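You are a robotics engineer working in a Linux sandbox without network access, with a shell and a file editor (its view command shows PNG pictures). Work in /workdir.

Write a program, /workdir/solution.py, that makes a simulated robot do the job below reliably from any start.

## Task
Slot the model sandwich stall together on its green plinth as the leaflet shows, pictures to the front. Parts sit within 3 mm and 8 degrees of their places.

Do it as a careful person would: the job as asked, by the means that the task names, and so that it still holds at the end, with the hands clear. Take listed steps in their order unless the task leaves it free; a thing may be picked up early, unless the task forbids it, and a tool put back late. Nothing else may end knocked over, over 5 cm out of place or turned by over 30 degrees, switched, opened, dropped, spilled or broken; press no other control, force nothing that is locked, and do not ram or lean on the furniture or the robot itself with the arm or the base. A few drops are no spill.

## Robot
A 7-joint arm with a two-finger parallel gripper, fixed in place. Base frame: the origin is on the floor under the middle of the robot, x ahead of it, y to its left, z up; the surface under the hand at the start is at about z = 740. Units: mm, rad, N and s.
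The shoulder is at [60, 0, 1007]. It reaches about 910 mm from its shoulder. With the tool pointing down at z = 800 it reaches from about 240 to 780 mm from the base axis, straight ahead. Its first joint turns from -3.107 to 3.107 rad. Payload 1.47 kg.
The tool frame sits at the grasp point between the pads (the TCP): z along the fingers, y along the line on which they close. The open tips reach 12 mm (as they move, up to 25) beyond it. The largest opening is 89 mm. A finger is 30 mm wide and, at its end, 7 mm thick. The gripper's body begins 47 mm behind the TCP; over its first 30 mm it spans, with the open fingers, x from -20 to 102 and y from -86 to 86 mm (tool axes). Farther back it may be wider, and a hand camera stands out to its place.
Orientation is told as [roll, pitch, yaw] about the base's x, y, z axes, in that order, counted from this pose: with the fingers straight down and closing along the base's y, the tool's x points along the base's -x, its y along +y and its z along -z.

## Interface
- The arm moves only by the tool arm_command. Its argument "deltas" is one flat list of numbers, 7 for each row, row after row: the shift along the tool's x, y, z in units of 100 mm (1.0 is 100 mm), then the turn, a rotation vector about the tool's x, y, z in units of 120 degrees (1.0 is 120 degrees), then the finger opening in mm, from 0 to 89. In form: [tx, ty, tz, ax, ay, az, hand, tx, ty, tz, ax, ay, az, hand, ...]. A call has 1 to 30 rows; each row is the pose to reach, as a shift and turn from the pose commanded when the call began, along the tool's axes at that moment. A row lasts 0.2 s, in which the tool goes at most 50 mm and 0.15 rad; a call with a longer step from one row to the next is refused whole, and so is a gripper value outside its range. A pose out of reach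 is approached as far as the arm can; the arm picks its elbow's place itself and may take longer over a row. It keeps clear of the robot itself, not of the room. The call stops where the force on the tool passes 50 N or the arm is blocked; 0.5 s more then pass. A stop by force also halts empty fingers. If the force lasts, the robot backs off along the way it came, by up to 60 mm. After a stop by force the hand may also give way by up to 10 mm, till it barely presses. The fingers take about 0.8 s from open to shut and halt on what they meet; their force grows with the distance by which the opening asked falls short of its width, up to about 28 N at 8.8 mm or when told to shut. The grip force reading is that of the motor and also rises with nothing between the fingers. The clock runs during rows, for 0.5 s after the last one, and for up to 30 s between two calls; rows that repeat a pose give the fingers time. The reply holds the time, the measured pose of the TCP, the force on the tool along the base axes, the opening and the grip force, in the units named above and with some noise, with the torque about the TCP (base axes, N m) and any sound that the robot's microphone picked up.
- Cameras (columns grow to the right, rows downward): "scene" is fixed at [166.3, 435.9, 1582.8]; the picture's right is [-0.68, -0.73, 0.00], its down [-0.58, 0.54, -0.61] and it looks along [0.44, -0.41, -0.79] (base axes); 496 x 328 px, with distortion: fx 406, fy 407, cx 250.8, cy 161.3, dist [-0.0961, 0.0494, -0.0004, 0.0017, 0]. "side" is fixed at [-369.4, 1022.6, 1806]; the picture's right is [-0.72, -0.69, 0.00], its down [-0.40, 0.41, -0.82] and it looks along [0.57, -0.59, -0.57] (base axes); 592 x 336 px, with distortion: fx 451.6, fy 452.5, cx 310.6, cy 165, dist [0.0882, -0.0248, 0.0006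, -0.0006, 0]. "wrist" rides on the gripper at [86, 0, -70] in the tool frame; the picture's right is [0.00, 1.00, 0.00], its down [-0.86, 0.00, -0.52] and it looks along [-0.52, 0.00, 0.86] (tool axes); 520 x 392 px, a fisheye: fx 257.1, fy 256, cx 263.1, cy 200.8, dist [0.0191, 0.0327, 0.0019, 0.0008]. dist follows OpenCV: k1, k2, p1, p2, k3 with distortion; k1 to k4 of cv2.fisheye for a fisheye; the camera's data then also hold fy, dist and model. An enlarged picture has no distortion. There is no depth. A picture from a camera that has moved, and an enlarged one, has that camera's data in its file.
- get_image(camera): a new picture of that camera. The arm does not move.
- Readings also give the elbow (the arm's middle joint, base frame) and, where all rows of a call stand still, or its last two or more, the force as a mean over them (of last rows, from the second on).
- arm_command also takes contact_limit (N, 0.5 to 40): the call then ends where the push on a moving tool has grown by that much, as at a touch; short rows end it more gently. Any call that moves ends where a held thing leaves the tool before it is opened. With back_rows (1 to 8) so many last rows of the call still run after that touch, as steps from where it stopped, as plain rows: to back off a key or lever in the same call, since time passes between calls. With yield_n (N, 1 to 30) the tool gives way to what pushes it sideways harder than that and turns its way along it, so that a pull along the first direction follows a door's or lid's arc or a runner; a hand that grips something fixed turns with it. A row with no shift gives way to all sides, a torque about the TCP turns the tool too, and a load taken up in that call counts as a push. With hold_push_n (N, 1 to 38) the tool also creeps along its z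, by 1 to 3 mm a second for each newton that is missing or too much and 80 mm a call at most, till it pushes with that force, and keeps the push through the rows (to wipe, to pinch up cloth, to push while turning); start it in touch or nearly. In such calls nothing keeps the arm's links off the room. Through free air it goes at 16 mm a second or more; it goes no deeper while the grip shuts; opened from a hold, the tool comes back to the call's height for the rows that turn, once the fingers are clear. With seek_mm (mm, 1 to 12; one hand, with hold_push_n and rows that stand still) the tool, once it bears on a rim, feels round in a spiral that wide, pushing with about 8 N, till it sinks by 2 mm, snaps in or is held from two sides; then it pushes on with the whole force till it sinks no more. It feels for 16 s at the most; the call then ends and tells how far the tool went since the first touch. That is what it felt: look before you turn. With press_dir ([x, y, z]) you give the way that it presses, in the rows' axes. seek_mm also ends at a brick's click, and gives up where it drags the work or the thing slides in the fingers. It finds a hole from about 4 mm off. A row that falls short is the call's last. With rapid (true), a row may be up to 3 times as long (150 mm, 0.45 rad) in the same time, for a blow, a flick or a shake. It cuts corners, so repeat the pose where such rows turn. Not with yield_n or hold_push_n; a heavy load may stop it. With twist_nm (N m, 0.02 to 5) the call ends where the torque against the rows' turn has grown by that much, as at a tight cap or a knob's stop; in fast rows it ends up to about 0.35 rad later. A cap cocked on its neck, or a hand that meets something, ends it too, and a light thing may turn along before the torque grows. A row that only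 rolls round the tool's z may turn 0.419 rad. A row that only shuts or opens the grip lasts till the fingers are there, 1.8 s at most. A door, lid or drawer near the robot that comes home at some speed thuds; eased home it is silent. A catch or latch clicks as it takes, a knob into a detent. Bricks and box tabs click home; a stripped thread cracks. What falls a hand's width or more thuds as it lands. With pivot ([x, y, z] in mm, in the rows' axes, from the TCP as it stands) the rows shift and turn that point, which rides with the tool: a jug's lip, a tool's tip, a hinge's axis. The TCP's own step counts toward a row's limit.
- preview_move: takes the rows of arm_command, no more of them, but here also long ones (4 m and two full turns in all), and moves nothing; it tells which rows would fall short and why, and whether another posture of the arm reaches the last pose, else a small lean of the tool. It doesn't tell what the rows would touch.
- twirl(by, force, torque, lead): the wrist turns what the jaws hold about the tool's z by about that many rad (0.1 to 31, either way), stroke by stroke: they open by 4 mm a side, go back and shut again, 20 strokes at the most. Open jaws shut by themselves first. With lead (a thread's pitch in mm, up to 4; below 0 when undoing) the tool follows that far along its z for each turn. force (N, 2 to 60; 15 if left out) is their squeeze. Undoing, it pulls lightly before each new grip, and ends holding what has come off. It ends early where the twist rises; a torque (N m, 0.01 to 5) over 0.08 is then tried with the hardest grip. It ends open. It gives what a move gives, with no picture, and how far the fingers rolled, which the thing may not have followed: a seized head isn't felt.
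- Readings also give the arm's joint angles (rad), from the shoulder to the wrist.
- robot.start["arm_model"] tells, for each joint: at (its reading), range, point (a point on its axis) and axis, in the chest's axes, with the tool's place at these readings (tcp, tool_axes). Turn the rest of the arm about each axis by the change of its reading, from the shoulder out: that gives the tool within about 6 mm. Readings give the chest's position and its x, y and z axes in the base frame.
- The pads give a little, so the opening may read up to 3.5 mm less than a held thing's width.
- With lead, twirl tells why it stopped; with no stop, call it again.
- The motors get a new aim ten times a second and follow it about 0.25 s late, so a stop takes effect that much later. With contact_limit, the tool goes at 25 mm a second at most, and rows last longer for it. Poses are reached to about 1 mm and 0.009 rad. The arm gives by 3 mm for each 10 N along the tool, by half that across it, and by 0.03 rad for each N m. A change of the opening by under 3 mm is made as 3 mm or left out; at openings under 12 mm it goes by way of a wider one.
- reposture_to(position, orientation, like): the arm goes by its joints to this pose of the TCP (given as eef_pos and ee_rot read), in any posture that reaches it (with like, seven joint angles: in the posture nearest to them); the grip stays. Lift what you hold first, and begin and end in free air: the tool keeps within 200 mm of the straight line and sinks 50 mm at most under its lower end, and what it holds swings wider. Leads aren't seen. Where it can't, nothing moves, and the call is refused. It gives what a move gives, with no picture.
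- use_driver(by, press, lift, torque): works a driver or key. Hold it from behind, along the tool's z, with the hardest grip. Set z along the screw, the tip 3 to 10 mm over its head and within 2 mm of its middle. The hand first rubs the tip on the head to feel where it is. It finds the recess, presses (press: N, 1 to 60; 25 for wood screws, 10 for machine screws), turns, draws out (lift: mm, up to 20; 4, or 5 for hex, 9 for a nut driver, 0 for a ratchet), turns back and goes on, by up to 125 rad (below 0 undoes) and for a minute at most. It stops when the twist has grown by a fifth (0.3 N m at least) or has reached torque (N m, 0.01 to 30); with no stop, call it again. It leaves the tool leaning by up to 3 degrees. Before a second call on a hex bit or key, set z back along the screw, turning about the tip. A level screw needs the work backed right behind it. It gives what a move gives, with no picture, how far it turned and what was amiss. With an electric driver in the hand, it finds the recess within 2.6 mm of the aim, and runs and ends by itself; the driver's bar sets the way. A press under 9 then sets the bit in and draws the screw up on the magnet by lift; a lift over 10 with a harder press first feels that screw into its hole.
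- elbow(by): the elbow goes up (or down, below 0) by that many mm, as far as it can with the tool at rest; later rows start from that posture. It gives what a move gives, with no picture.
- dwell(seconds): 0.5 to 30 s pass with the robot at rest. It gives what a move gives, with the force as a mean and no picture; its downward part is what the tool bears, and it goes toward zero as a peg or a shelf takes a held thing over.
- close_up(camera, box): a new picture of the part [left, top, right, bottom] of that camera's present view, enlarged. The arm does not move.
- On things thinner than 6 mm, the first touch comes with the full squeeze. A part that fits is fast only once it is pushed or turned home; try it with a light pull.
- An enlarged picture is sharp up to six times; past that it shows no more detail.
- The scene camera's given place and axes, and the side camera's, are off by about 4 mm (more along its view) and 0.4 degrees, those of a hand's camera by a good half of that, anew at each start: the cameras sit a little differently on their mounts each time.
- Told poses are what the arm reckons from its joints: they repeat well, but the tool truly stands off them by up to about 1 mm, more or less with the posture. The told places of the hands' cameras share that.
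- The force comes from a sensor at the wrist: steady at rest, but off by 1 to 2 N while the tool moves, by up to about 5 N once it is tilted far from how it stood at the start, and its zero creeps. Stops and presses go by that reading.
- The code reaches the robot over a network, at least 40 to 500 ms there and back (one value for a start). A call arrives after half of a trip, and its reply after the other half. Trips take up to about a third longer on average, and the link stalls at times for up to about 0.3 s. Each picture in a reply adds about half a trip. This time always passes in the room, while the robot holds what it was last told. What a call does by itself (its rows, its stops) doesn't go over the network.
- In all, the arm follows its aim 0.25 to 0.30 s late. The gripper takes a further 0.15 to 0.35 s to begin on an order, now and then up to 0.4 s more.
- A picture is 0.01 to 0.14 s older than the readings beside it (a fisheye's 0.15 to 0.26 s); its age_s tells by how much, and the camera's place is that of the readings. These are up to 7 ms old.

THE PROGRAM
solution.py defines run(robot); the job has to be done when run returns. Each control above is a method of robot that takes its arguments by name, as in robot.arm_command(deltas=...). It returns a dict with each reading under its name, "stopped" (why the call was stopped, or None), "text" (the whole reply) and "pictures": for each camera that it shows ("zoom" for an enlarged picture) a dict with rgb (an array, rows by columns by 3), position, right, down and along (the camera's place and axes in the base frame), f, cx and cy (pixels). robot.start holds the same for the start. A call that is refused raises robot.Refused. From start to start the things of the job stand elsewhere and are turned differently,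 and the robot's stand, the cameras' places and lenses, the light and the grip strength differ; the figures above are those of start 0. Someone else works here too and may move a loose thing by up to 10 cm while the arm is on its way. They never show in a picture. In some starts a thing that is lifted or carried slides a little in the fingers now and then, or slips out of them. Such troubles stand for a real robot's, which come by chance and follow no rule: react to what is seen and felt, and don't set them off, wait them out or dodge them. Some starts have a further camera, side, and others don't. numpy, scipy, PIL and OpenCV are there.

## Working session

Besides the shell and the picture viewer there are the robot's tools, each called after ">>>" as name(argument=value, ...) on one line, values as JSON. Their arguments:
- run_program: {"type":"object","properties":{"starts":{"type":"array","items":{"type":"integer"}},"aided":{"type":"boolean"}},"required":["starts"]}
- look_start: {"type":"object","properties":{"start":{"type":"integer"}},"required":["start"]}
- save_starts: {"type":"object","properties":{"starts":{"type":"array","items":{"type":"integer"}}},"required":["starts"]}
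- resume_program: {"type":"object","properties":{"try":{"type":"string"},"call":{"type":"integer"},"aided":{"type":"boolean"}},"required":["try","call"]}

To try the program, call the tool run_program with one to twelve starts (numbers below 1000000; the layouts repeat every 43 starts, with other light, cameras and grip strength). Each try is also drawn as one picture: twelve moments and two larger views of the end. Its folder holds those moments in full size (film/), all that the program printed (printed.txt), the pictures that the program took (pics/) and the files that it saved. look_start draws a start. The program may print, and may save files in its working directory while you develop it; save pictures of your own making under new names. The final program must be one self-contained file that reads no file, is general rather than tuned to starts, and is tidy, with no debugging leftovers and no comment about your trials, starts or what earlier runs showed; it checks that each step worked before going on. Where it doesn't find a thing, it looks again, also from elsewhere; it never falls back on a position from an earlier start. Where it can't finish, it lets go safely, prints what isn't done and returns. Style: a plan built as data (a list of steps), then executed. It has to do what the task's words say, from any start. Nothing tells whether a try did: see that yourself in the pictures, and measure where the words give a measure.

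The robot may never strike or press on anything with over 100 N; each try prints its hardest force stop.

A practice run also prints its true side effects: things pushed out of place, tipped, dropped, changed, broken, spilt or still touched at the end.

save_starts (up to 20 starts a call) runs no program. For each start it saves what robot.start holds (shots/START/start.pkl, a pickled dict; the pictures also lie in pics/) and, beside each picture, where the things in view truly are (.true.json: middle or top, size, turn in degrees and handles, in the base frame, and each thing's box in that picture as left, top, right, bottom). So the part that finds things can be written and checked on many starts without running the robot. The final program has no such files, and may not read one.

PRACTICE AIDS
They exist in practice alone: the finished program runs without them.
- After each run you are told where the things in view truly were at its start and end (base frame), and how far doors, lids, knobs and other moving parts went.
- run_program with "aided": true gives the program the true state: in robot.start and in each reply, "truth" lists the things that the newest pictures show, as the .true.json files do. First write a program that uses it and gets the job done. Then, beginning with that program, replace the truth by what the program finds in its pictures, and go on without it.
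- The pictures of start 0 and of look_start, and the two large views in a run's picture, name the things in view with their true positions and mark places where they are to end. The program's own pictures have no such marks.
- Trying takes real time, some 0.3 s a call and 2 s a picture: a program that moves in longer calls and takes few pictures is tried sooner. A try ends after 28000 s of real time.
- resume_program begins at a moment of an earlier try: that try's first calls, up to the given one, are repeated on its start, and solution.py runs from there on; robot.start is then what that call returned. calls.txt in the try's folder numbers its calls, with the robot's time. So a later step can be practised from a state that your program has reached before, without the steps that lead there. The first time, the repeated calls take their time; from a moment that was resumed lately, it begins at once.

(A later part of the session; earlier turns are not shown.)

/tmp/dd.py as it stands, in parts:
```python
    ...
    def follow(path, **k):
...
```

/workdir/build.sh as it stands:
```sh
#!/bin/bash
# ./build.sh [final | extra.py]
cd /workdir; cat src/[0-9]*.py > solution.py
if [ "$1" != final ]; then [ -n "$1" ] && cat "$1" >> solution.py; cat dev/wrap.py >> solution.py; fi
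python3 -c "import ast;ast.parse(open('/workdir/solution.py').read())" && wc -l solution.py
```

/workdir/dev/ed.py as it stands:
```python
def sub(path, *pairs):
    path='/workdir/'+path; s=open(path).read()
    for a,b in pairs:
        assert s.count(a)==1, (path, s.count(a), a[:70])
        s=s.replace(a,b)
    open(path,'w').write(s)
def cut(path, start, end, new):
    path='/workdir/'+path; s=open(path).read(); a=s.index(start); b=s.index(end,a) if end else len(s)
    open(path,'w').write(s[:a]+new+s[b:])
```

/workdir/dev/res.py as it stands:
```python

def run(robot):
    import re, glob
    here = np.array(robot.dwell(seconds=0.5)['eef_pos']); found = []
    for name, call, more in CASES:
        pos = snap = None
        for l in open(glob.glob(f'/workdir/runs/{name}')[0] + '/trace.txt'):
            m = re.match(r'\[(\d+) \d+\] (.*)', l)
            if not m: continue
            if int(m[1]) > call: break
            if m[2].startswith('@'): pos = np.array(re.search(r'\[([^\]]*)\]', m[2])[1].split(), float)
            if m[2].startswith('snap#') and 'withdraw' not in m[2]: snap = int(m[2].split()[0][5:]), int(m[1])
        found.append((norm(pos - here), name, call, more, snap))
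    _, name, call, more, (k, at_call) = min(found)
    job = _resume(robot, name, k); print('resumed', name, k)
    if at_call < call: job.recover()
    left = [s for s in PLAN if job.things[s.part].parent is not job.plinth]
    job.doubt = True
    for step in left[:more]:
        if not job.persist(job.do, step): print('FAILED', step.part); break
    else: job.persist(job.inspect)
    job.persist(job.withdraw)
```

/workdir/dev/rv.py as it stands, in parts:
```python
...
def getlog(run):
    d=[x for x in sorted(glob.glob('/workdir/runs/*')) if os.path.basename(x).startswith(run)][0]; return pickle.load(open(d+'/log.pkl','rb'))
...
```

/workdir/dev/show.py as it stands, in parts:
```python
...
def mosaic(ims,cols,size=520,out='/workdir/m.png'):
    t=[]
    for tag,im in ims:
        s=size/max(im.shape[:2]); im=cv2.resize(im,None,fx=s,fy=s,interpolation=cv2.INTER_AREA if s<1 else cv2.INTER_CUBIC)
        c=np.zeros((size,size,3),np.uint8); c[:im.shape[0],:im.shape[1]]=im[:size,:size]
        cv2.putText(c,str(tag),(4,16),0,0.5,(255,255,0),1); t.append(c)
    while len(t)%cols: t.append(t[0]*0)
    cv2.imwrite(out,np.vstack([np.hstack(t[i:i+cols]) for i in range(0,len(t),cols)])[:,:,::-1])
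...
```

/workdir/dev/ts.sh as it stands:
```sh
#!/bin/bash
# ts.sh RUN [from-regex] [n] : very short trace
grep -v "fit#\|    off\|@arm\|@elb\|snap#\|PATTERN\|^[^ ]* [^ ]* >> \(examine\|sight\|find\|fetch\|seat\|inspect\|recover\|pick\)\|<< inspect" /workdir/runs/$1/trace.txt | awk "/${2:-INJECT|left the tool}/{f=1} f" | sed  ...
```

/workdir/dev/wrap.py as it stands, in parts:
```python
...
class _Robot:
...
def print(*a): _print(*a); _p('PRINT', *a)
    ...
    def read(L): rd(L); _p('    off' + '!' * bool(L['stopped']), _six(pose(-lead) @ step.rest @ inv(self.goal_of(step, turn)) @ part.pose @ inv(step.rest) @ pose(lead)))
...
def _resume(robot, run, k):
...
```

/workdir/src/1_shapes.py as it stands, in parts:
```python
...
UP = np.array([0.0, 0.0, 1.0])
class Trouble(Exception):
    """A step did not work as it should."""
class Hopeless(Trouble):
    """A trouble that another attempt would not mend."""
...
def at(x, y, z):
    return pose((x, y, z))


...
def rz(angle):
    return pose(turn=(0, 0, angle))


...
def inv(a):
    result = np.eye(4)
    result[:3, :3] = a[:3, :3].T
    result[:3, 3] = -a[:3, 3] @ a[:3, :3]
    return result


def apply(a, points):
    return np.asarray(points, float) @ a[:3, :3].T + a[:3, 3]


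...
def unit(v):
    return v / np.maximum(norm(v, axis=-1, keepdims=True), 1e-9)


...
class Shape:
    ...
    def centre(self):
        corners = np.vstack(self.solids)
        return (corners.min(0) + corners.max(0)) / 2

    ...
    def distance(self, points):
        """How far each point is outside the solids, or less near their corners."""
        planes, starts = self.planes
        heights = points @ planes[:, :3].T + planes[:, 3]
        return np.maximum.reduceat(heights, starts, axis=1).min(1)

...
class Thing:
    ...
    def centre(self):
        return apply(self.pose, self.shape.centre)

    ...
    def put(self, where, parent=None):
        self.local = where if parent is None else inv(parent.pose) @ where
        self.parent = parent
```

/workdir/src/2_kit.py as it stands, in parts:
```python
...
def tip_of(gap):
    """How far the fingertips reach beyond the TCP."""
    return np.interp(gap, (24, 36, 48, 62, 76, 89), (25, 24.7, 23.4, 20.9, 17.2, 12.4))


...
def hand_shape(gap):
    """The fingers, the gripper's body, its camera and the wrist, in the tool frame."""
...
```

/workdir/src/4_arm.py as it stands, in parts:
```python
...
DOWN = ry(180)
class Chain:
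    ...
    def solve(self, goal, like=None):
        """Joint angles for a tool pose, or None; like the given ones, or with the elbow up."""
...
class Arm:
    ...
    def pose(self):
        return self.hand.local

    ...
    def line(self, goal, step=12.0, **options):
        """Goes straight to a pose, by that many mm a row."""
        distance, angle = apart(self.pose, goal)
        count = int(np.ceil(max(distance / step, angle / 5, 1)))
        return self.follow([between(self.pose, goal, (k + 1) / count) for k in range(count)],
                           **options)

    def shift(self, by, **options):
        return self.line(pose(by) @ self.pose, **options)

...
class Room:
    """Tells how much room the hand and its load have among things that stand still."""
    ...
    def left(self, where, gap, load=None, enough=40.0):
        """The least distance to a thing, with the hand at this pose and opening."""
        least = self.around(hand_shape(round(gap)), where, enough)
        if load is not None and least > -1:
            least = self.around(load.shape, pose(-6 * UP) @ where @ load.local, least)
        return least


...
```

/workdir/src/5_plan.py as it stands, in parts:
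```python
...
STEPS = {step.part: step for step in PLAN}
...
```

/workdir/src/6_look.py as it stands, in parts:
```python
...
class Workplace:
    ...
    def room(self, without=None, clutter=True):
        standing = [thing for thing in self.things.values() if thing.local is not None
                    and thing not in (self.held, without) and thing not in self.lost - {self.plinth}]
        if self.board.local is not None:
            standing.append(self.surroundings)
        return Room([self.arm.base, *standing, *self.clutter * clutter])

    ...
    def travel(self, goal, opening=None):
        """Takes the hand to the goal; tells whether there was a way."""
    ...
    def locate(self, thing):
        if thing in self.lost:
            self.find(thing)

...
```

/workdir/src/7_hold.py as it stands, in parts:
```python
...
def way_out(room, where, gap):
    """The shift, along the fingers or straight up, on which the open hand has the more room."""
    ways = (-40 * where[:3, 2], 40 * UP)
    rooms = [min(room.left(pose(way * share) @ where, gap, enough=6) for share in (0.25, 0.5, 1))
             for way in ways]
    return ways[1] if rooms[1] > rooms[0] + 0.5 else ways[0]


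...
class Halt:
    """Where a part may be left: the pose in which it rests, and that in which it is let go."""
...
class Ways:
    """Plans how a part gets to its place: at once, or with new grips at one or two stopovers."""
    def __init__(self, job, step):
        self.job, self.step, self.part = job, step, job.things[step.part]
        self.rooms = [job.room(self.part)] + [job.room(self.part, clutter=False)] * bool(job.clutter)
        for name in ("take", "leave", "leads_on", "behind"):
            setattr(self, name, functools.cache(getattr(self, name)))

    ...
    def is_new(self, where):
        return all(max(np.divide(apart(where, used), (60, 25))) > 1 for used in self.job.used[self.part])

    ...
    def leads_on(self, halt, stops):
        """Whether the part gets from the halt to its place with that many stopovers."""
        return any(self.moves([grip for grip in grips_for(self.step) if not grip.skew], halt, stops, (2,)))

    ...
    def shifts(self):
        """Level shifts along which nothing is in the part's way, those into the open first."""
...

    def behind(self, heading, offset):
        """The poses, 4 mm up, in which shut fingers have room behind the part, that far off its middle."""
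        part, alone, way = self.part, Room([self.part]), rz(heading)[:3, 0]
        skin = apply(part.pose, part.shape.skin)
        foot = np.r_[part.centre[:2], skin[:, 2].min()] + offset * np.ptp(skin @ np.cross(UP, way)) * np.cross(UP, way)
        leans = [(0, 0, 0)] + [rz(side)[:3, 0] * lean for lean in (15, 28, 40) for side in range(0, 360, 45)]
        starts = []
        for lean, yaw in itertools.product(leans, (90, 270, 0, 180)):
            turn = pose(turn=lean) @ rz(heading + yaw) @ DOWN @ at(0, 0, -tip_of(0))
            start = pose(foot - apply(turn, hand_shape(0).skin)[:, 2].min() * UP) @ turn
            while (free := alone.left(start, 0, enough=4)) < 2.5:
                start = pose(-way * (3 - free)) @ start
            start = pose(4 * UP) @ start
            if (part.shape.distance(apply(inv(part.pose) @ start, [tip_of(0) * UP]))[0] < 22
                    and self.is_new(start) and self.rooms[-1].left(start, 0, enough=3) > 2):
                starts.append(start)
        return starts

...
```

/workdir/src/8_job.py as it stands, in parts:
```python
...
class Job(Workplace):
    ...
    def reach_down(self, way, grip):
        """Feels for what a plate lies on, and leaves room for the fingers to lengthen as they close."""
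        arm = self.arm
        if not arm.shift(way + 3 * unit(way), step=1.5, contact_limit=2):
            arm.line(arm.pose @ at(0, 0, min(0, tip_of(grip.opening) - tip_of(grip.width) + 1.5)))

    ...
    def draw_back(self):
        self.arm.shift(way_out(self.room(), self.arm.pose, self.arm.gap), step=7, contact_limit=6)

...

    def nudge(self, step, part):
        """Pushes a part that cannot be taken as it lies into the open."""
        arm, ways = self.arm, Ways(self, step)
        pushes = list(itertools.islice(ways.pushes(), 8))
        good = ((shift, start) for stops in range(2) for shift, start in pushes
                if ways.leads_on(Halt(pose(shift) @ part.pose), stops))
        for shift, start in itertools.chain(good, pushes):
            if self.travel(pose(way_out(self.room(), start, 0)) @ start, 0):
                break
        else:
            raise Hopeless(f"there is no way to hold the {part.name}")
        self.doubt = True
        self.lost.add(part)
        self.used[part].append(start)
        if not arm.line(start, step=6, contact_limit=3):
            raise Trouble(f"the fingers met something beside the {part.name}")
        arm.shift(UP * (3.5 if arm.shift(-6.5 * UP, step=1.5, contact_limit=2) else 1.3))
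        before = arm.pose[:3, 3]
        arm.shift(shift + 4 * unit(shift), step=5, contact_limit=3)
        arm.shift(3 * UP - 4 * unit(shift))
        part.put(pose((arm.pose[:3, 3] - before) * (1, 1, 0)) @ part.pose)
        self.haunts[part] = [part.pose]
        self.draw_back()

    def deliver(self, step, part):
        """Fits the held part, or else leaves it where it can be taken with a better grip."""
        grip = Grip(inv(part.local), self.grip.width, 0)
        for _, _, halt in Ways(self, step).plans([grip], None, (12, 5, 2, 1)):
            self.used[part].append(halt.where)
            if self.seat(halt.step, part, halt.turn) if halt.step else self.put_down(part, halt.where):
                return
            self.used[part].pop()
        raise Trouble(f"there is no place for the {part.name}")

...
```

View /workdir/m.png

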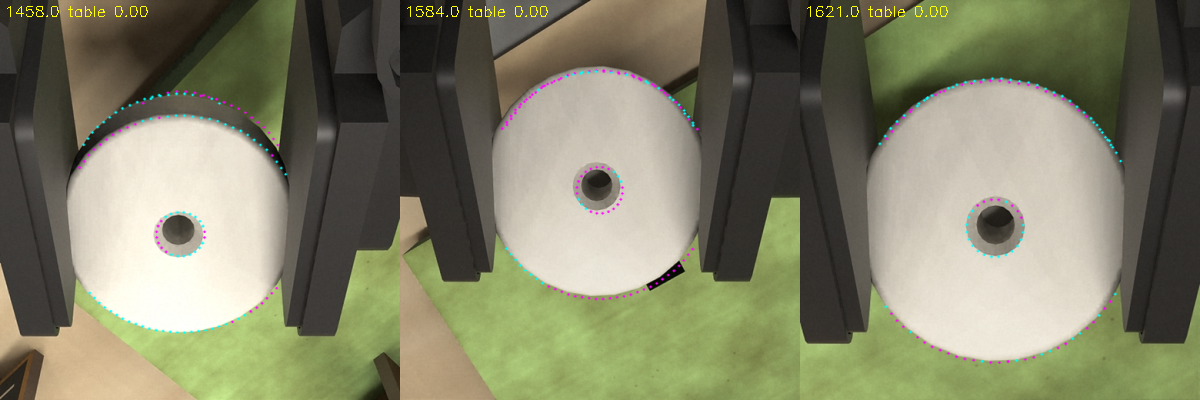

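```bash
cd /workdir; awk '/^\[286 /,/^\[294 /' runs/045_start180/trace.txt | grep -v "fit#" | cut -c1-175 | sed 's/  */ /g'; awk '/^\[303 /,/^\[311 /' runs/045_start180/trace.txt | grep -v "fit#" | cut -c1-175 | sed 's/  */ /g'; awk '/^\[24[0-9] /,/^\[275 /' runs/045_start173/trace.txt | grep -v "fit#\|examine" | cut -c1-175 | sed 's/  */ /g' | head -50; grep -n "<< find\|<< examine" runs/045_start180/trace.txt | sed -n 1,1p >/dev/null; grep "^\[28[0-2] .*fit#" runs/045_start180/trace.txt | tail -3;  grep "^\[299 .*fit#" runs/045_start180/trace.txt | tail -3; grep "^\[32[34] .*fit#" runs/045_start180/trace.txt | tail -3
```

```text
[286 859] << inspect back wall [-0.2 0.2 0.1] 0.1; left wall [ 0. -0. 0.2] 0.2; right wall [0.1 0.5 0.1] 0.2 cpu 1.9
[286 859] snap#27 fetch
[286 859] >> fetch dotted panel
[286 859] << fetch False cpu 2.6
[286 859] >> nudge dotted panel
[287 885] @arm 17 [549.2 53.8 832.8] [-35.7 -18.6 156.2] F [ 0. -0.9 -0.2] g 0.0 21.9 j3 0.23 
[288 888] @arm 9 cont=3 [549.1 79.6 802.9] [-35.7 -18.6 156.2] F [-0.2 -0.9 -0.1] g 0.0 21.3 j3 0.257 
[289 891] @arm 7 cont=2 [549.7 79.6 797.9] [-35.7 -18.6 156.2] F [-0.2 -0.6 0.5] g 0.0 21.2 j3 0.257 stopped in row 6: the force on the tool changed by as much a 
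[290 892] @arm 3 [549.7 79.5 799.1] [-35.7 -18.6 156.2] F [ 0. -0.5 -0.3] g 0.0 22.0 j3 0.257 
[291 895] @arm 23 cont=3 [527.4 93.6 800.5] [-35.8 -18.7 156.4] F [-1.3 0.6 2.8] g 0.0 21.6 j3 0.278 stopped in row 8: the force on the tool changed by as much a 
[292 897] @arm 3 [530.6 90. 802.2] [-35.7 -18.6 156.2] F [ 0.1 -0.9 -0.6] g 0.0 21.8 j3 0.271 
[293 900] @arm 8 cont=6 [531. 64.4 833.3] [-35.7 -18.6 156.2] F [-0.2 -0.4 -0.4] g 0.0 22.3 j3 0.241 
[293 900] << nudge [524.76 148.85 772.88] cpu 17.0
[293 900] >> find dotted panel
[293 900] >> examine dotted panel
[294 907] @arm 30 [514.5 137.8 891.4] [ -8.1 -3.2 -118.8] F [-0.4 -0.4 -0.8] g 0.0 21.8 j3 0.38 
[303 932] << inspect back wall [-0.2 0.2 0.1] 0.1; left wall [0. 0.1 0.2] 0.2; right wall [0.1 0.6 0.1] 0.1 cpu 2.2
[303 932] snap#29 fetch
[303 932] >> fetch dotted panel
[303 932] << fetch False cpu 0.9
[303 932] >> nudge dotted panel
[304 959] @arm 22 [528.1 64.3 832. ] [-39.1 9.7 146.6] F [ 0.1 -0.8 -0.7] g 0.0 21.3 j3 0.155 
[305 962] @arm 9 cont=3 [546. 83. 800.8] [-39.1 9.7 146.6] F [-0.2 -0.4 -0.6] g 0.0 22.2 j3 0.178 
[306 964] @arm 7 cont=2 [546.5 83.2 796.2] [-39.1 9.7 146.6] F [-0.3 -0.3 -0.1] g 0.0 21.6 j3 0.236 stopped in row 6: the force on the tool changed by as much a 
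[307 966] @arm 3 [546.6 83.3 797. ] [-39.1 9.7 146.6] F [ 0.2 -0.4 -0.8] g 0.0 22.0 j3 0.236 
[308 972] @arm 23 cont=3 [456.7 135.6 796.7] [-39.1 9.7 146.6] F [-0.1 -0.2 -0.9] g 0.0 22.1 j3 0.316 
[309 973] @arm 3 [459.7 133.8 800. ] [-39.1 9.7 146.6] F [-0.1 -0.4 -0.6] g 0.0 22.0 j3 0.314 
[310 976] @arm 8 cont=6 [442.2 115.3 830.4] [-39.1 9.7 146.6] F [ 0. -0.2 -0.9] g 0.0 21.9 j3 0.298 
[310 976] << nudge [455.16 192.26 773.37] cpu 19.3
[310 976] >> find dotted panel
[310 976] >> examine dotted panel
[311 982] @arm 22 [455. 202.6 902.2] [ 0. -12. -90.1] F [ 0.1 -0.3 -1. ] g 0.0 21.3 j3 0.419 
[240 630] PATTERN dotted panel 71 [0.29 0.83]
[240 630] PATTERN dotted panel 72 [0.31 0.8 ]
[241 630] << find (array([552.46, 161.99, 773.3 ]), 90, [(array([ 595., -354.]), 33)]) cpu 6.4
[241 630] snap#21 inspect
[241 630] >> inspect
[242 638] @arm 12 [561.1 130.3 998.4] [ -0.2 -9.7 -119.9] F [0.3 0.5 0.1] g 18.0 0.1 j3 -0.154 
[244 644] @arm 21 [561.5 98.8 999.2] [ 0.5 -10. 120. ] F [0.5 0.3 0.9] g 18.0 0.1 j3 -0.333 
[245 644] << inspect back wall [0.1 2. 0. ] 3.8; left wall [-0.2 -0. -0.3] 0.2; right wall [0.4 0.4 0.1] 0.4 cpu 1.7
[245 644] snap#22 fetch
[245 644] >> fetch dotted panel
[245 644] << fetch False cpu 0.6
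[245 644] >> nudge dotted panel
[246 657] @arm 4 [561.5 98.9 999.2] [ 0.5 -10. 120. ] F [0.5 0.3 1. ] g 0.0 22.6 j3 -0.333 
[247 664] @arm 30 [509.7 110.4 850.1] [ 12.5 38.8 -115.5] F [-0.5 0.1 1.6] g 0.0 23.3 j3 -0.127 
[248 665] @arm 4 [509.7 108.9 834.3] [ 12. 38.1 -115.9] F [-0.1 0.5 1.2] g 0.0 23.1 j3 -0.127 
[249 668] @arm 9 cont=3 [528. 127.8 804. ] [ 12. 38.1 -115.9] F [-0.3 0.5 1.1] g 0.0 22.6 j3 -0.185 
[250 670] @arm 7 cont=2 [527.5 127.5 800.7] [ 12. 38.1 -115.9] F [-0.1 0.4 1.7] g 0.0 22.4 j3 -0.185 stopped in row 5: the force on the tool changed by as much a 
[251 671] @arm 3 [527.6 127.6 801.7] [ 12. 38.1 -115.9] F [-0.1 0.4 1.5] g 0.0 23.0 j3 -0.185 
[252 676] @arm 23 cont=3 [437.6 179.6 801.9] [ 12. 38.1 -115.9] F [0. 0.6 1.3] g 0.0 23.0 j3 -0.094 
[253 677] @arm 3 [440.7 178.1 804.9] [ 12. 38.1 -115.9] F [-0.1 0.7 1.1] g 0.0 22.5 j3 -0.094 
[254 680] @arm 8 cont=6 [422.6 160.3 835.3] [ 12. 38.1 -115.9] F [0. 0.7 1.4] g 0.0 22.4 j3 -0.096 
[254 680] << nudge [465.56 212.49 773.3 ] cpu 10.3
[254 680] >> find dotted panel
[255 684] @arm 19 [465.7 221.9 903.1] [ 0.2 -11.7 -90.2] F [0.3 0.8 0. ] g 0.0 22.6 j3 -0.084 
[257 689] @arm 16 [475.7 212.7 901.6] [ 0.1 -12.5 -179.8] F [0.8 0.5 0.6] g 0.0 22.4 j3 -0.19 
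[259 696] @arm 16 [465.7 202.7 902.3] [ 0. -12.2 90. ] F [0.7 0.5 0.9] g 0.0 23.4 j3 -0.236 
[261 710] @arm 24 [465.3 213.3 978.7] [ -0.7 1.1 -109.7] F [0.6 0.7 0.5] g 0.0 22.8 j3 -0.178 
[262 712] @arm 5 [465.3 211.9 987.8] [ 0.1 0.4 -90.2] F [0.5 0.6 0.6] g 0.0 21.8 j3 -0.176 
[264 719] @arm 5 [554.1 170.8 975.3] [ -0.4 -12.2 -89.5] F [0.1 1. 0.1] g 0.0 21.7 j3 -0.209 
[266 724] @arm 16 [563.6 160.6 974.2] [ 0.1 -11.7 179.7] F [0.6 0.9 0.5] g 0.0 22.5 j3 -0.407 
[268 732] @arm 16 [554.1 150.6 974.5] [ 0.3 -12.2 90. ] F [0.6 0.7 1. ] g 0.0 22.1 j3 -0.545 
[269 732] PATTERN dotted panel 80 [0.28 0.79]
[269 732] PATTERN dotted panel 81 [0.36 0.76]
[269 732] PATTERN dotted panel 82 [0.28 0.76]
[270 732] << find (array([552.32, 162.14, 773.26]), 91, [(array([ 595., -354.]), 33)]) cpu 31.2
[270 732] snap#23 inspect
[270 732] >> inspect
[271 745] @arm 25 [560.3 129.3 999.6] [ 0. -10.1 -120. ] F [0.4 0.8 0.3] g 0.0 22.3 j3 -0.347 
[273 750] @arm 21 [562.1 99. 999. ] [ -0.2 -10.4 120.1] F [0.5 0.5 0.8] g 0.0 22.4 j3 -0.595 
[274 750] << inspect back wall [0.1 1. 0.1] 2.3; left wall [-0.2 0. -0.2] 0.1; right wall [0.2 0.4 0.1] 0.2 cpu 1.3
[274 750] snap#24 fetch
[274 750] >> fetch dotted panel
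[274 750] << fetch False cpu 0.4
[274 750] >> nudge dotted panel
[274 750] PRINT Trouble: there is no way to hold the dotted panel.
[274 750] >> recover
[275 760] @arm 5 [562.1 99. 998.9] [ -0.2 -10.4 120.1] F [0.7 0.6 1. ] g 0.0 22.8 j3 -0.595 
[281 845]     fit# credence 0.16 [544.68 147.54 772.28] 89
[281 845]   fit#320 v[83, 84] q=0.50 dotted panel:[ 0.28 -2.44  1.99 -1.3  -0.63  0.13]
[281 845]     fit# credence 0.00 [550.94 147.41 770.55] 89
[323 1034]     fit# credence 0.37 [543.79 172.26 840.49] 90
[323 1034]   fit#399 v[97, 98] q=0.33 dotted panel:[ 5.06  2.18  1.73 -1.18  0.37 -0.08]
[323 1034]     fit# credence 0.33 [547.42 176.13 843.37] 89
```

```bash
cd /workdir/dev; cat > /tmp/t4.py <<'E'
import sys; sys.path.insert(0,'/workdir/dev')
from ex import *
import matplotlib; matplotlib.use('Agg')
E
python3 -c "import matplotlib" 2>&1; cat top.py | head -30; python3 - <<'E'
import sys; sys.path.insert(0,'/workdir/dev')
from ex import *
ims=[]
for run,vs in (('045_start180',(83,87,97)),('045_start173',(71,80))):
    L=getlog(run)
    for i in vs: ims.append((f'{run[-3:]} v{i} c{L["views"][i]["call"]}',np.ascontiguousarray(L['views'][i]['lens']['rgb'][::-1,::-1])))
mosaic(ims,3,440)
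E
```

```text
Traceback (most recent call last):
  File "<string>", line 1, in <module>
    import matplotlib
ModuleNotFoundError: No module named 'matplotlib'
import sys; sys.path.insert(0,'/workdir/dev')
from sim2 import *
def case(name,seed,i):
    rng=np.random.default_rng([seed,i,len(name)]); n=int(rng.integers(43)); st=STEPS[name]; r,j=setup(n,PLAN.index(st),rng); part=j.things[name]; part.put(land(j,part,rng)); return j,st,part
def draw(j,extra=()):
    im=np.full((700,1000,3),255,np.uint8); B=inv(j.board.pose)
    for t in j.present()+list(extra):
        for s in t.shape.solids:
            p=apply(B@t.pose,s); u=np.c_[500+2.5*p[:,0],300-2.5*p[:,1]].astype(np.int32); h=min(1,p[:,2].max()/130)
            cv2.polylines(im,[cv2.convexHull(u)],True,(int(255*(1-h)),0,int(255*h)) if t.parent else (0,160,0),1)
    return im
if __name__=='__main__':
    ims=[]
    for name,i in (('table',4),('table',2),('roof',6),('pale tree',4)):
        j,st,part=case(name,1,i); w=Ways(j,st); print(name,w.shifts()); print([(s.round(),) for s,p in w.pushes()]); ims.append(cv2.resize(draw(j),None,fx=0.7,fy=0.7,interpolation=cv2.INTER_AREA))
    cv2.imwrite('/workdir/m.png',np.vstack([np.hstack(ims[:2]),np.hstack(ims[2:])]))
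```

View /workdir/m.png

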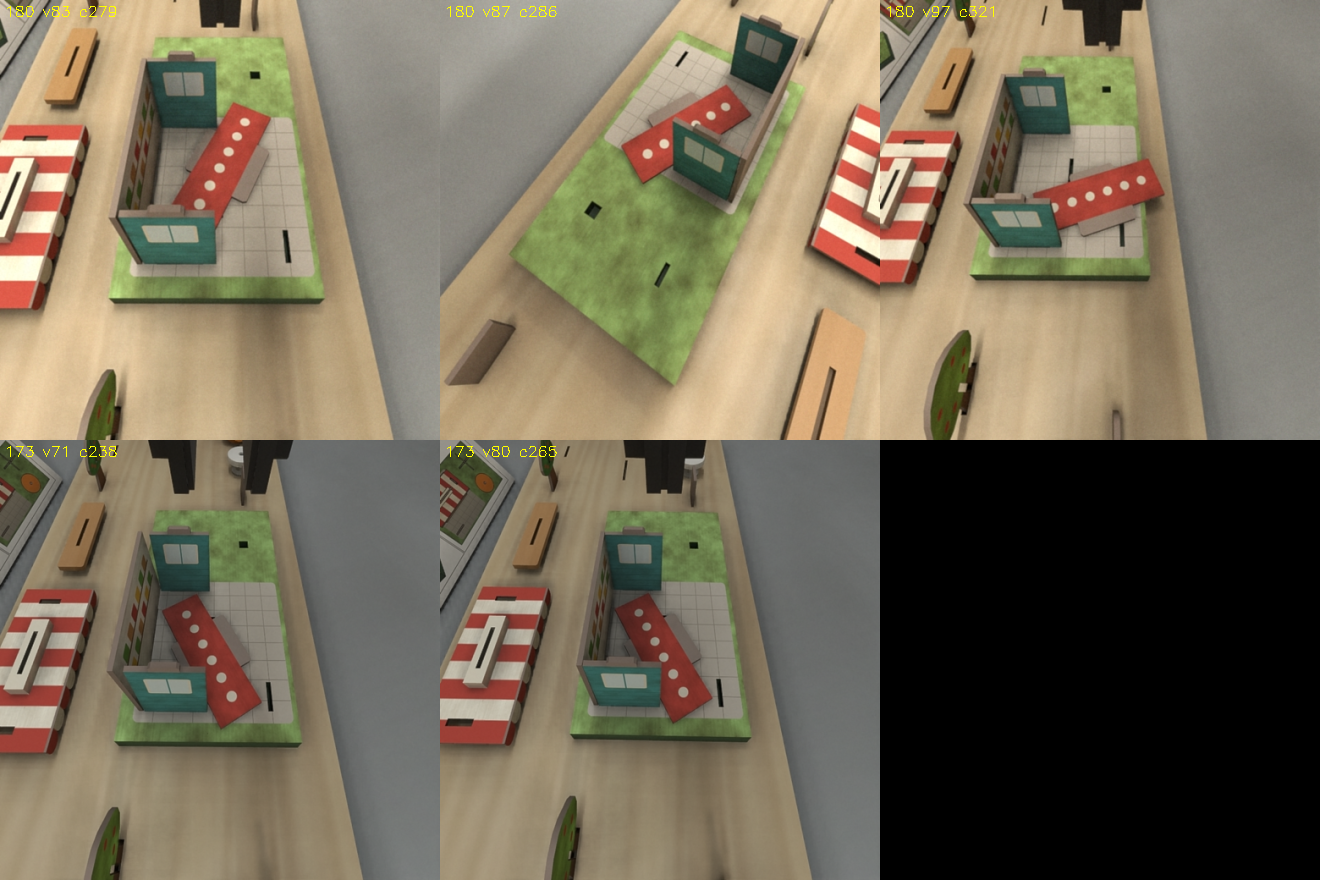

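```bash
cd /workdir; sed -n 50,122p src/4_arm.py; cat > /tmp/r.py <<'E'

def run(robot):
    job = _resume(robot, '045_start173', 24); arm = job.arm; part = job.things['dotted panel']; step = STEPS[part.name]
    def truth():
        for t in (lambda T: T['things'] if isinstance(T, dict) else T)(robot.get_image(camera='scene')['truth']):
            if 'panel' in t['name'] or 'plinth' in t['name']: print(t['name'], t.get('centre'), t.get('yaw'), t.get('tilt'))
    truth()
    for trial, (limit, leanmin) in enumerate([(2, 0), (2, 28), (3, 0)]):
        ways = Ways(job, step); room = ways.rooms[-1]; found = None
        top = apply(part.pose, part.shape.skin)[:, 2].max()
        leans = [(0, 0, 0)] * (leanmin == 0) + [rz(side)[:3, 0] * lean for lean in (15, 28, 40) if lean >= leanmin for side in range(0, 360, 45)]
        for off, lean, yaw in itertools.product((0, 20, -20, 35, -35), leans, (90, 270, 180, 135, 225)):
            foot = np.r_[apply(part.pose, part.shape.centre + (off, 0, 0))[:2], top]
            turn = pose(turn=lean) @ rz(yaw) @ DOWN @ at(0, 0, -tip_of(0))
            skin = apply(turn, hand_shape(0).skin); low = skin[skin[:, 2] < skin[:, 2].min() + 0.5].mean(0)
            start = pose(foot - low + 4 * UP) @ turn
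            if room.left(start, 0, enough=4) > 3 and arm.chain.solve(start) is not None and job.travel(pose(way_out(job.room(), start, 0)) @ start, 0): found = off, lean, yaw; break
        print('drag', found)
        arm.line(start, step=6, contact_limit=3); print(arm.shift(-9 * UP, step=1.5, contact_limit=limit))
        print(arm.shift(np.array([-22.0 if trial < 2 else 0, -10 * (trial == 2), 0]), step=4, contact_limit=3)); arm.shift(5 * UP); job.draw_back(); truth()
        part.put(pose((-22, 0, 0)) @ part.pose); job.haunts[part] = [part.pose]; job.lost.add(part); job.locate(part)
E
./build.sh /tmp/r.py
```

```text
            joints = joints + step * min(1.0, 0.5 / abs(step).max())
        return None


class Arm:
    """Moves the hand, and keeps the thing that stands for it where the hand is."""

    def __init__(self, robot):
        self.robot, self.chain = robot, Chain(robot.start)
        self.hand = Thing("hand")
        self.base = Thing("base", turned([(100, -400), (100, 150)]), pose(self.chain.points[1]))
        self.trim = np.eye(4)
        self.read(robot.start)
        self.opening = min(89.0, self.gap)
        self.lenses = robot.start["pictures"]
        self.cameras = {name: Thing(name, local=told_pose(lens))
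                        for name, lens in self.lenses.items()}
        self.mount = inv(self.chain.tool) @ self.cameras["wrist"].local
        self.cameras["wrist"] = Thing("wrist", local=self.mount, parent=self.hand)

    @property
    def pose(self):
        return self.hand.local

    def read(self, reply):
        self.told = pose(reply["eef_pos"])
        self.told[:3, :3] = Rotation.from_euler("xyz", reply["ee_rot"]).as_matrix() @ DOWN[:3, :3]
        self.hand.local = self.told @ self.trim
        self.gap = float(reply["finger_gap"])
        self.hand.shape = hand_shape(round(2 * self.gap) / 2)
        self.joints = np.array(reply["joint angles"], float)
        self.force = np.array(reply["ft_force"], float)
        self.stopped = reply["stopped"]

    def call(self, control, **arguments):
        try:
            return getattr(self.robot, control)(**arguments)
        except self.robot.Refused as refusal:
            raise Trouble(f"the robot refused a call ({refusal})") from refusal

    def follow(self, path, rest=2, **options):
        """Runs through the poses and rests at the last; tells whether it got there."""
        path = list(path) + [path[-1]] * rest
        while path:
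            back, deltas = inv(self.pose), []
            while path and len(deltas) < 7 * 30 and norm(turn_of(back @ path[0])) < 165:
                goal = path.pop(0)
                step = back @ goal
                deltas += [*step[:3, 3] / 100, *turn_of(step) / 120, self.opening]
            self.read(self.call("arm_command", deltas=[float(d) for d in deltas], **options))
            if self.stopped or max(np.divide(apart(self.pose, goal), (15, 4))) > 1:
                return False
        return True

    def line(self, goal, step=12.0, **options):
        """Goes straight to a pose, by that many mm a row."""
        distance, angle = apart(self.pose, goal)
        count = int(np.ceil(max(distance / step, angle / 5, 1)))
        return self.follow([between(self.pose, goal, (k + 1) / count) for k in range(count)],
                           **options)

    def shift(self, by, **options):
        return self.line(pose(by) @ self.pose, **options)

    def raise_elbow(self):
        """Brings the elbow back on top if it has drifted to one side."""
        shoulder, elbow, wrist = self.chain.forward(self.joints)[1][1::2]
        if abs((elbow - shoulder) @ unit(np.cross(UP, wrist - shoulder))) > 70:
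            self.read(self.call("elbow", by=200))

    def fingers(self, opening):
        self.opening = float(np.clip(opening, 0, 89))
        self.follow([self.pose], rest=3)
2364 solution.py
```

>>> resume_program(try="045_start173", call=274, aided=true)

```text
start 173: the program ran to its end; ended at 868 s after 42 calls; force stops 0; side effects: none; picture: runs/046_start173/film.png
truly, at the start (base frame, mm): stall back wall middle [685.0, 315.0, 788.0], turned -90.0 degrees; stall side wall middle [600.0, 355.0, 791.0], turned -90.0 degrees; stall side wall middle [685.0, -125.0, 791.0], turned -90.0 degrees; dotted stall panel middle [600.0, -85.0, 770.0], turned -90.0 degrees; model chalkboard middle [515.0, -30.0, 771.0], turned -90.0 degrees; dark tree half middle [685.0, -50.0, 787.0], turned -90.0 degrees; stall counter middle [680.0, 40.0, 769.0], turned -90.0 degrees; striped stall roof middle [679.0, 167.0, 774.0], turned -90.0 degrees; stall sign middle [515.0, 315.0, 767.0], turned -90.0 degrees; pale tree half middle [600.0, 275.0, 780.0], turned -90.0 degrees; model table middle [515.0, -80.0, 764.0], turned -90.0 degrees; model parasol middle [533.0, -162.0, 765.0], turned -16.0 degrees; stall plinth middle [550.0, 115.0, 764.0], turned -90.0 degrees; stall parts board middle [595.0, 115.0, 756.0], turned -90.0 degrees
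truly, at the end (base frame, mm): stall back wall middle [599.0, 154.0, 804.0], turned -90.0 degrees; stall side wall middle [575.0, 201.0, 807.0], turned 179.0 degrees; stall side wall middle [574.0, 108.0, 807.0], turned 0.0 degrees; dotted stall panel middle [552.0, 161.0, 773.0], turned -60.0 degrees; model chalkboard middle [516.0, -29.0, 771.0], turned -90.0 degrees; dark tree half middle [686.0, -50.0, 787.0], turned -90.0 degrees; stall counter middle [681.0, 40.0, 769.0], turned -90.0 degrees; striped stall roof middle [681.0, 167.0, 774.0], turned -90.0 degrees; stall sign middle [518.0, 316.0, 767.0], turned -90.0 degrees; pale tree half middle [602.0, 276.0, 780.0], turned -90.0 degrees; model table middle [516.0, -79.0, 764.0], turned -90.0 degrees; model parasol middle [533.0, -162.0, 765.0], turned -16.0 degrees; stall plinth middle [552.0, 114.0, 764.0], turned -90.0 degrees; stall parts board middle [597.0, 116.0, 756.0], turned -90.0 degrees; stall leaflet middle [856.0, 128.0, 873.0], turned -93.0 degrees
dotted stall panel [552.0, 162.0, 773.0] -61.0 90
stall plinth [552.0, 114.0, 764.0] -90.0 0
drag (0, array([-10.61, -10.61,   0.  ]), 90)
False
True
dotted stall panel [552.0, 162.0, 773.0] -61.0 90
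stall plinth [552.0, 114.0, 764.0] -90.0 0
drag (0, array([ -0., -28.,   0.]), 270)
False
True
dotted stall panel [551.0, 162.0, 773.0] -61.0 90
stall plinth [552.0, 114.0, 764.0] -90.0 0
drag (0, array([-10.61, -10.61,   0.  ]), 90)
False
False
dotted stall panel [552.0, 161.0, 773.0] -60.0 90
stall plinth [552.0, 114.0, 764.0] -90.0 0
calls 42 time 861.5 pics 15 cpu 37
```

```bash
cd /workdir; grep "@arm\|PRINT" runs/046_start173/trace.txt | cut -c1-135 | sed 's/  */ /g' | sed -n 3,42p | grep -B0 "cont=\|PRINT drag"
```

```text
[3 756] PRINT drag (0, array([-10.61, -10.61, 0. ]), 90)
[4 758] @arm 9 cont=3 [554.4 154.8 807.5] [-10.9 10.6 89. ] F [-0.2 0.9 0.1] g 0.0 22.6 j3 -0.565 
[5 760] @arm 8 cont=2 [554.5 154.8 803.1] [-10.9 10.6 89. ] F [0. 0.7 0.3] g 0.0 22.7 j3 -0.562 stopped in row 5: the force on the t
--
[6 762] @arm 8 cont=3 [532.6 154.6 803.6] [-10.9 10.6 89. ] F [0. 0.8 0.1] g 0.0 22.7 j3 -0.59 
--
[8 766] @arm 8 cont=6 [525. 162.4 846.6] [-10.9 10.6 89. ] F [-0.1 0.8 -0.2] g 0.0 22.9 j3 -0.627 
--
[16 794] PRINT drag (0, array([ -0., -28., 0.]), 270)
[17 796] @arm 9 cont=3 [546.3 163.2 805.3] [ 27.8 -0.3 -90. ] F [-0.6 0.8 0.3] g 0.0 22.7 j3 -0.466 
[18 798] @arm 8 cont=2 [546.1 163.6 798.6] [ 27.8 -0.3 -90. ] F [-0.8 0.7 1.3] g 0.0 22.9 j3 -0.49 stopped in row 7: the force on th
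--
[19 800] @arm 8 cont=3 [524.4 164.1 798.8] [ 27.8 -0.3 -90. ] F [-0.5 0.9 0.2] g 0.0 22.2 j3 -0.614 
--
[21 804] @arm 8 cont=6 [505.3 163.8 838.7] [ 27.8 -0.3 -90. ] F [-0.5 0.7 0.6] g 0.0 22.3 j3 -0.574 
--
[30 836] PRINT drag (0, array([-10.61, -10.61, 0. ]), 90)
[31 838] @arm 9 cont=3 [553.9 155.2 807.4] [-10.7 10.3 89.3] F [0.1 1.1 0.5] g 0.0 22.2 j3 -0.71 
[32 840] @arm 8 cont=3 [553.3 154.8 801.8] [-10.7 10.3 89.3] F [-0.3 1. 1.4] g 0.0 22.7 j3 -0.7 stopped in row 7: the force on the
--
[33 842] @arm 5 cont=3 [553.9 147.3 802.2] [-10.7 10.3 89.3] F [-0.1 1. 0.3] g 0.0 23.4 j3 -0.705 stopped in row 4: the force on t
--
[35 846] @arm 8 cont=6 [546.7 154.6 845.8] [-10.7 10.3 89.3] F [0.2 1.3 0.3] g 0.0 22.6 j3 -0.78 
```

```bash
cd /workdir; python3 - <<'E'
s=open('/tmp/r.py').read()
s=s.replace("[(2, 0), (2, 28), (3, 0)]","[(2, 0), (3, 28), (4, 0)]").replace("step=1.5, contact_limit=limit","step=1.5, contact_limit=2")
s=s.replace("print(arm.shift(np.array([-22.0 if trial < 2 else 0, -10 * (trial == 2), 0]), step=4, contact_limit=3));","down = [float(v) for v in -arm.pose[2, :3]]; print(arm.follow([arm.pose] * 5 + [pose((-2.0 * k, 0, 0)) @ arm.pose for k in range(12)], hold_push_n=limit, press_dir=down));")
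open('/tmp/r.py','w').write(s)
E
./build.sh /tmp/r.py
```

```text
2364 solution.py
```

>>> resume_program(try="045_start173", call=274, aided=true)

```text
start 173: the program ran to its end; ended at 862 s after 41 calls; force stops 0; side effects: none; picture: runs/047_start173/film.png
truly, at the start (base frame, mm): stall back wall middle [685.0, 315.0, 788.0], turned -90.0 degrees; stall side wall middle [600.0, 355.0, 791.0], turned -90.0 degrees; stall side wall middle [685.0, -125.0, 791.0], turned -90.0 degrees; dotted stall panel middle [600.0, -85.0, 770.0], turned -90.0 degrees; model chalkboard middle [515.0, -30.0, 771.0], turned -90.0 degrees; dark tree half middle [685.0, -50.0, 787.0], turned -90.0 degrees; stall counter middle [680.0, 40.0, 769.0], turned -90.0 degrees; striped stall roof middle [679.0, 167.0, 774.0], turned -90.0 degrees; stall sign middle [515.0, 315.0, 767.0], turned -90.0 degrees; pale tree half middle [600.0, 275.0, 780.0], turned -90.0 degrees; model table middle [515.0, -80.0, 764.0], turned -90.0 degrees; model parasol middle [533.0, -162.0, 765.0], turned -16.0 degrees; stall plinth middle [550.0, 115.0, 764.0], turned -90.0 degrees; stall parts board middle [595.0, 115.0, 756.0], turned -90.0 degrees
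truly, at the end (base frame, mm): stall back wall middle [597.0, 154.0, 804.0], turned -90.0 degrees; stall side wall middle [575.0, 201.0, 807.0], turned 179.0 degrees; stall side wall middle [574.0, 108.0, 807.0], turned 0.0 degrees; dotted stall panel middle [520.0, 163.0, 773.0], turned -61.0 degrees; model chalkboard middle [516.0, -29.0, 771.0], turned -90.0 degrees; dark tree half middle [686.0, -50.0, 787.0], turned -90.0 degrees; stall counter middle [681.0, 40.0, 769.0], turned -90.0 degrees; striped stall roof middle [681.0, 167.0, 774.0], turned -90.0 degrees; stall sign middle [518.0, 316.0, 767.0], turned -90.0 degrees; pale tree half middle [602.0, 276.0, 780.0], turned -90.0 degrees; model table middle [516.0, -79.0, 764.0], turned -90.0 degrees; model parasol middle [533.0, -162.0, 765.0], turned -16.0 degrees; stall plinth middle [552.0, 114.0, 764.0], turned -90.0 degrees; stall parts board middle [597.0, 116.0, 756.0], turned -90.0 degrees; stall leaflet middle [856.0, 128.0, 873.0], turned -93.0 degrees
dotted stall panel [552.0, 162.0, 773.0] -61.0 90
stall plinth [552.0, 114.0, 764.0] -90.0 0
drag (0, array([-10.61, -10.61,   0.  ]), 90)
False
True
dotted stall panel [545.0, 162.0, 773.0] -61.0 90
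stall plinth [552.0, 114.0, 764.0] -90.0 0
drag (0, array([-19.8, -19.8,   0. ]), 90)
False
True
dotted stall panel [530.0, 162.0, 773.0] -61.0 90
stall plinth [552.0, 114.0, 764.0] -90.0 0
drag (0, (0, 0, 0), 90)
False
True
dotted stall panel [520.0, 163.0, 773.0] -61.0 90
stall plinth [552.0, 114.0, 764.0] -90.0 0
calls 41 time 858.2 pics 14 cpu 21
```

```bash
cd /workdir; grep "hold=" runs/047_start173/trace.txt | cut -c1-330 | sed 's/  */ /g'
```

```text
[6 764] @arm 19 hold=2 pres=[-0.18359308961794588, 0.18232479992283376, 0.9659457773486229] [531.9 154.3 801.7] [-10.6 10.4 88.9] F [-1.2 0.5 2.2] g 0.0 22.7 j3 -0.583 
[19 805] @arm 19 hold=3 pres=[-0.33508329501518785, 0.3296045760057329, 0.8826550905522756] [520.4 158.8 802.3] [-20.7 19.4 86.3] F [1. 1.4 2.8] g 0.0 22.4 j3 -0.75 
[32 841] @arm 19 hold=4 pres=[-0.0020968945414192074, 0.0038185675513303543, 0.999990510742546] [507.9 162.5 799.5] [-0.3 0. 89.9] F [1.4 1. 3.7] g 0.0 21.7 j3 -0.67 
```

```bash
cd /workdir && cat > /tmp/e3.py <<'E'
import sys; sys.path.insert(0,'/workdir/dev')
from ed import *
cut('src/7_hold.py','    def behind(self, heading, offset):',None,'''    def fingertips(self, spot, heading):
        """Poses of the shut hand, the upright ones first, whose lowest point is at that spot."""
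        leans = [(0, 0, 0)] + [rz(side)[:3, 0] * lean for lean in (15, 28, 40) for side in range(0, 360, 45)]
        for lean, yaw in itertools.product(leans, (90, 270, 0, 180)):
            turn = pose(turn=lean) @ rz(heading + yaw) @ DOWN
            skin = apply(turn, hand_shape(0).skin)
            yield pose(spot - skin[skin[:, 2] < skin[:, 2].min() + 0.5].mean(0)) @ turn

    def starts(self, heading, offset):
        """The poses, 4 mm up, in which shut fingers have room behind the part, that far off its middle.

        With no offset they are over the part, if it lies flat.
        """
        part, alone, way = self.part, Room([self.part]), rz(heading)[:3, 0]
        skin, across, found = apply(part.pose, part.shape.skin), np.cross(UP, way), []
        low, high = skin[:, 2].min(), skin[:, 2].max()
        if offset is not None:
            foot = np.r_[part.centre[:2], low] + offset * np.ptp(skin @ across) * across
            for start in self.fingertips(foot, heading):
                while (free := alone.left(start, 0, enough=4)) < 2.5:
                    start = pose(-way * (3 - free)) @ start
                if part.shape.distance(apply(inv(part.pose) @ start, [tip_of(0) * UP]))[0] < 22:
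                    found.append(pose(4 * UP) @ start)
        elif high - low < 8:
            found += self.fingertips(np.r_[part.centre[:2], high + 4] - 8 * way, heading)
        return [start for start in found if self.is_new(start) and self.rooms[-1].left(start, 0, enough=3) > 2]

    def pushes(self):
        """The shifts that shut fingers can give the part, where they begin, and whether they press on it."""
        for offset, (heading, length) in itertools.product((0, None, 0.2, -0.2, 0.35, -0.35), self.shifts()):
            way = rz(heading)[:3, 0]
            for start in self.starts(heading, offset):
                path = [pose(way * gone) @ start for gone in range(0, length + 5, 8)]
                if (all(self.rooms[-1].left(where, 0, enough=3) > 2 for where in path)
                        and all(self.job.arm.chain.solve(where) is not None for where in (start, path[-1]))):
                    yield way * length, start, offset is None
                    break
''')
sub('src/7_hold.py',('("take", "leave", "leads_on", "behind")','("take", "leave", "leads_on", "starts")'))
cut('src/8_job.py','    def nudge(self, step, part):','    def deliver(','''    def nudge(self, step, part):
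        """Pushes or drags a part that cannot be taken as it lies into the open."""
        arm, ways = self.arm, Ways(self, step)
        pushes = list(itertools.islice(ways.pushes(), 8))
        good = (push for stops in range(2) for push in pushes
                if ways.leads_on(Halt(pose(push[0]) @ part.pose), stops))
        for shift, start, drags in itertools.chain(good, pushes):
            if self.travel(pose(way_out(self.room(), start, 0)) @ start, 0):
                break
        else:
            raise Hopeless(f"there is no way to hold the {part.name}")
        self.doubt = True
        self.lost.add(part)
        self.used[part].append(start)
        if not arm.line(start, step=6, contact_limit=3):
            raise Trouble(f"the fingers met something beside the {part.name}")
        touches = not arm.shift(-6.5 * UP, step=1.5, contact_limit=2)
        if drags:
            press = {"hold_push_n": 3, "press_dir": (-arm.pose[2, :3]).tolist()}
            arm.follow([arm.pose], rest=6, **press)
            arm.shift(shift, step=2.5, **press)
        else:
            arm.shift(UP * (1.3 if touches else 3.5))
            arm.shift(shift + 4 * unit(shift), step=5, contact_limit=3)
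        arm.shift(3 * UP - 4 * unit(shift))
        moved = (arm.pose - start)[:3, 3] * (1, 1, 0)
        self.haunts[part] = [pose(share * moved) @ part.pose for share in ((0.5, 0) if drags else (1, 0))]
        part.put(self.haunts[part][0])
        self.draw_back()

''')
E
python3 /tmp/e3.py && cat > /tmp/cases.py <<'E'
CASES=[('045_start173',274,1),('045_start172',243,1),('045_start141',313,1),('045_start180',286,1)]
E
cat dev/res.py /tmp/cases.py > /tmp/r.py; ./build.sh /tmp/r.py; grep -n "^\[24[0-9] " runs/045_start172/trace.txt | grep -v "fit#\|@arm" | cut -c1-130 | head -20
```

```text
2381 solution.py
770:[242 630] INJECT DROP travel dotted panel [536.5  155.08 809.76]
772:[243 632] PRINT Trouble: dropped for practice.
773:[243 632] >> recover
776:[245 636] >> find dotted panel
777:[245 636] >> examine dotted panel
```

>>> resume_program(try="045_start173", call=274, aided=true)

```text
start 173: the program ran to its end; ended at 1213 s after 162 calls; force stops 0; side effects: none; picture: runs/048_start173/film.png
truly, at the start (base frame, mm): stall back wall middle [685.0, 315.0, 788.0], turned -90.0 degrees; stall side wall middle [600.0, 355.0, 791.0], turned -90.0 degrees; stall side wall middle [685.0, -125.0, 791.0], turned -90.0 degrees; dotted stall panel middle [600.0, -85.0, 770.0], turned -90.0 degrees; model chalkboard middle [515.0, -30.0, 771.0], turned -90.0 degrees; dark tree half middle [685.0, -50.0, 787.0], turned -90.0 degrees; stall counter middle [680.0, 40.0, 769.0], turned -90.0 degrees; striped stall roof middle [679.0, 167.0, 774.0], turned -90.0 degrees; stall sign middle [515.0, 315.0, 767.0], turned -90.0 degrees; pale tree half middle [600.0, 275.0, 780.0], turned -90.0 degrees; model table middle [515.0, -80.0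, 764.0], turned -90.0 degrees; model parasol middle [533.0, -162.0, 765.0], turned -16.0 degrees; stall plinth middle [550.0, 115.0, 764.0], turned -90.0 degrees; stall parts board middle [595.0, 115.0, 756.0], turned -90.0 degrees
truly, at the end (base frame, mm): stall back wall middle [597.0, 154.0, 804.0], turned -90.0 degrees; stall side wall middle [573.0, 201.0, 807.0], turned 180.0 degrees; stall side wall middle [573.0, 108.0, 807.0], turned 0.0 degrees; dotted stall panel middle [550.0, 154.0, 786.0], turned -90.0 degrees; model chalkboard middle [516.0, -29.0, 771.0], turned -90.0 degrees; dark tree half middle [686.0, -50.0, 787.0], turned -90.0 degrees; stall counter middle [681.0, 40.0, 769.0], turned -90.0 degrees; striped stall roof middle [681.0, 167.0, 774.0], turned -90.0 degrees; stall sign middle [518.0, 316.0, 767.0], turned -90.0 degrees; pale tree half middle [602.0, 276.0, 780.0], turned -90.0 degrees; model table middle [516.0, -79.0, 764.0], turned -90.0 degrees; model parasol middle [534.0, -162.0, 765.0], turned -16.0 degrees; stall plinth middle [552.0, 114.0, 764.0], turned -90.0 degrees; stall parts board middle [597.0, 116.0, 756.0], turned -90.0 degrees; stall leaflet middle [856.0, 128.0, 873.0], turned -93.0 degrees
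resumed 045_start173 24
calls 162 time 1212.8 pics 48 cpu 120
```

```bash
cd /workdir; W=130 dev/ts.sh 048_start173 'resumed' 60 | grep -v "DETOUR\|TRUTH"; grep PATTERN runs/048_start173/trace.txt | tr '\n' ' ' | sed 's/PATTERN dotted panel//g; s/  */ /g'
```

```text
[2 753] PRINT resumed 045_start173 24
[6 762] << fetch False cpu 1.7
[6 762] >> nudge dotted panel
[13 796] << nudge [539.34 162.17 773.26] cpu 10.2
[17 805] << examine (([539.34, 162.17, 771.77]), 0.94, ([542.44, 162.29, 773.42])) cpu 6.5
[18 805] << find (([542.44, 162.29, 773.42]), 90, [(([ 595., -354.]), 33)]) cpu 6.8
[22 818] << fetch False cpu 0.8
[22 818] >> nudge dotted panel
[30 853] << nudge [455.38 112.41 773.42] cpu 8.6
[36 873] << examine (([455.38, 112.41, 739.77]), (0.36), ([519.76, 178.14, 795.35])) cpu 15.7
[42 897] << examine (([542.44, 162.29, 771.77]), 0.93, ([542.1 , 162.1 , 773.24])) cpu 7.1
[43 897] << find (([542.1 , 162.1 , 773.24]), 90, [(([ 595., -354.]), 33)]) cpu 23.1
[49 916] >> straighten left wall
[56 935] << straighten True cpu 1.3
[62 948] << fetch False cpu 0.8
[62 948] >> nudge dotted panel
[70 977] << nudge [530.59 156.3 773.24] cpu 8.5
[76 992] << examine (([530.59, 156.3 , 771.77]), 0.93, ([534.42, 158.76, 773.08])) cpu 5.2
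[77 992] << find (([534.42, 158.76, 773.08]), 92, [(([ 595., -354.]), 33)]) cpu 5.4
[91 1028] << fetch (([-49., -30., 16., -47., -96., 96.]), 32, T) cpu 2.0
[123 1095] let go: off [ 1.71 -0.48 -0.54 0.07 -0.03 0.05]
[125 1100] << seat (True, ('board',), (200, 5, 0), ([ 0., 78., 0.])) cpu 7.7
[133 1125] << examine (([601.69, -73.52, 755.77]), (0.86), ([600.88, -84.08, 791.85])) cpu 15.5
[133 1125] << find (([600.88, -84.08, 791.85]), 90, [(([ 595., -354.]), 33)]) cpu 15.7
[145 1167] << fetch (([ -6., 0., 48., 0., -20., 0.]), 3, F) cpu 1.8
[153 1192] let go: off [-0.36 0.17 1.24 -0.13 0.29 0.04]
[155 1196] << seat (True, ('plinth',), (-40, -2, 0), ([0., 0., 0.])) cpu 7.3
[155 1196] >> check dotted panel
[162 1213] PRINT calls 162 time 1212.8 pics 48 cpu 120
[17 805] 7 [0.28 0.92] [17 805] 8 [0.3 0.87] [42 897] 15 [0.28 0.92] [42 897] 16 [0.28 0.9 ] [76 992] 22 [0.3 0.91] [76 992] 23 [0.31 0.91] [133 1125] 36 [0.05 0.01] [133 1125] 37 [0.02 0.45] [133 1125] 38 [0.09 0. ] 
```

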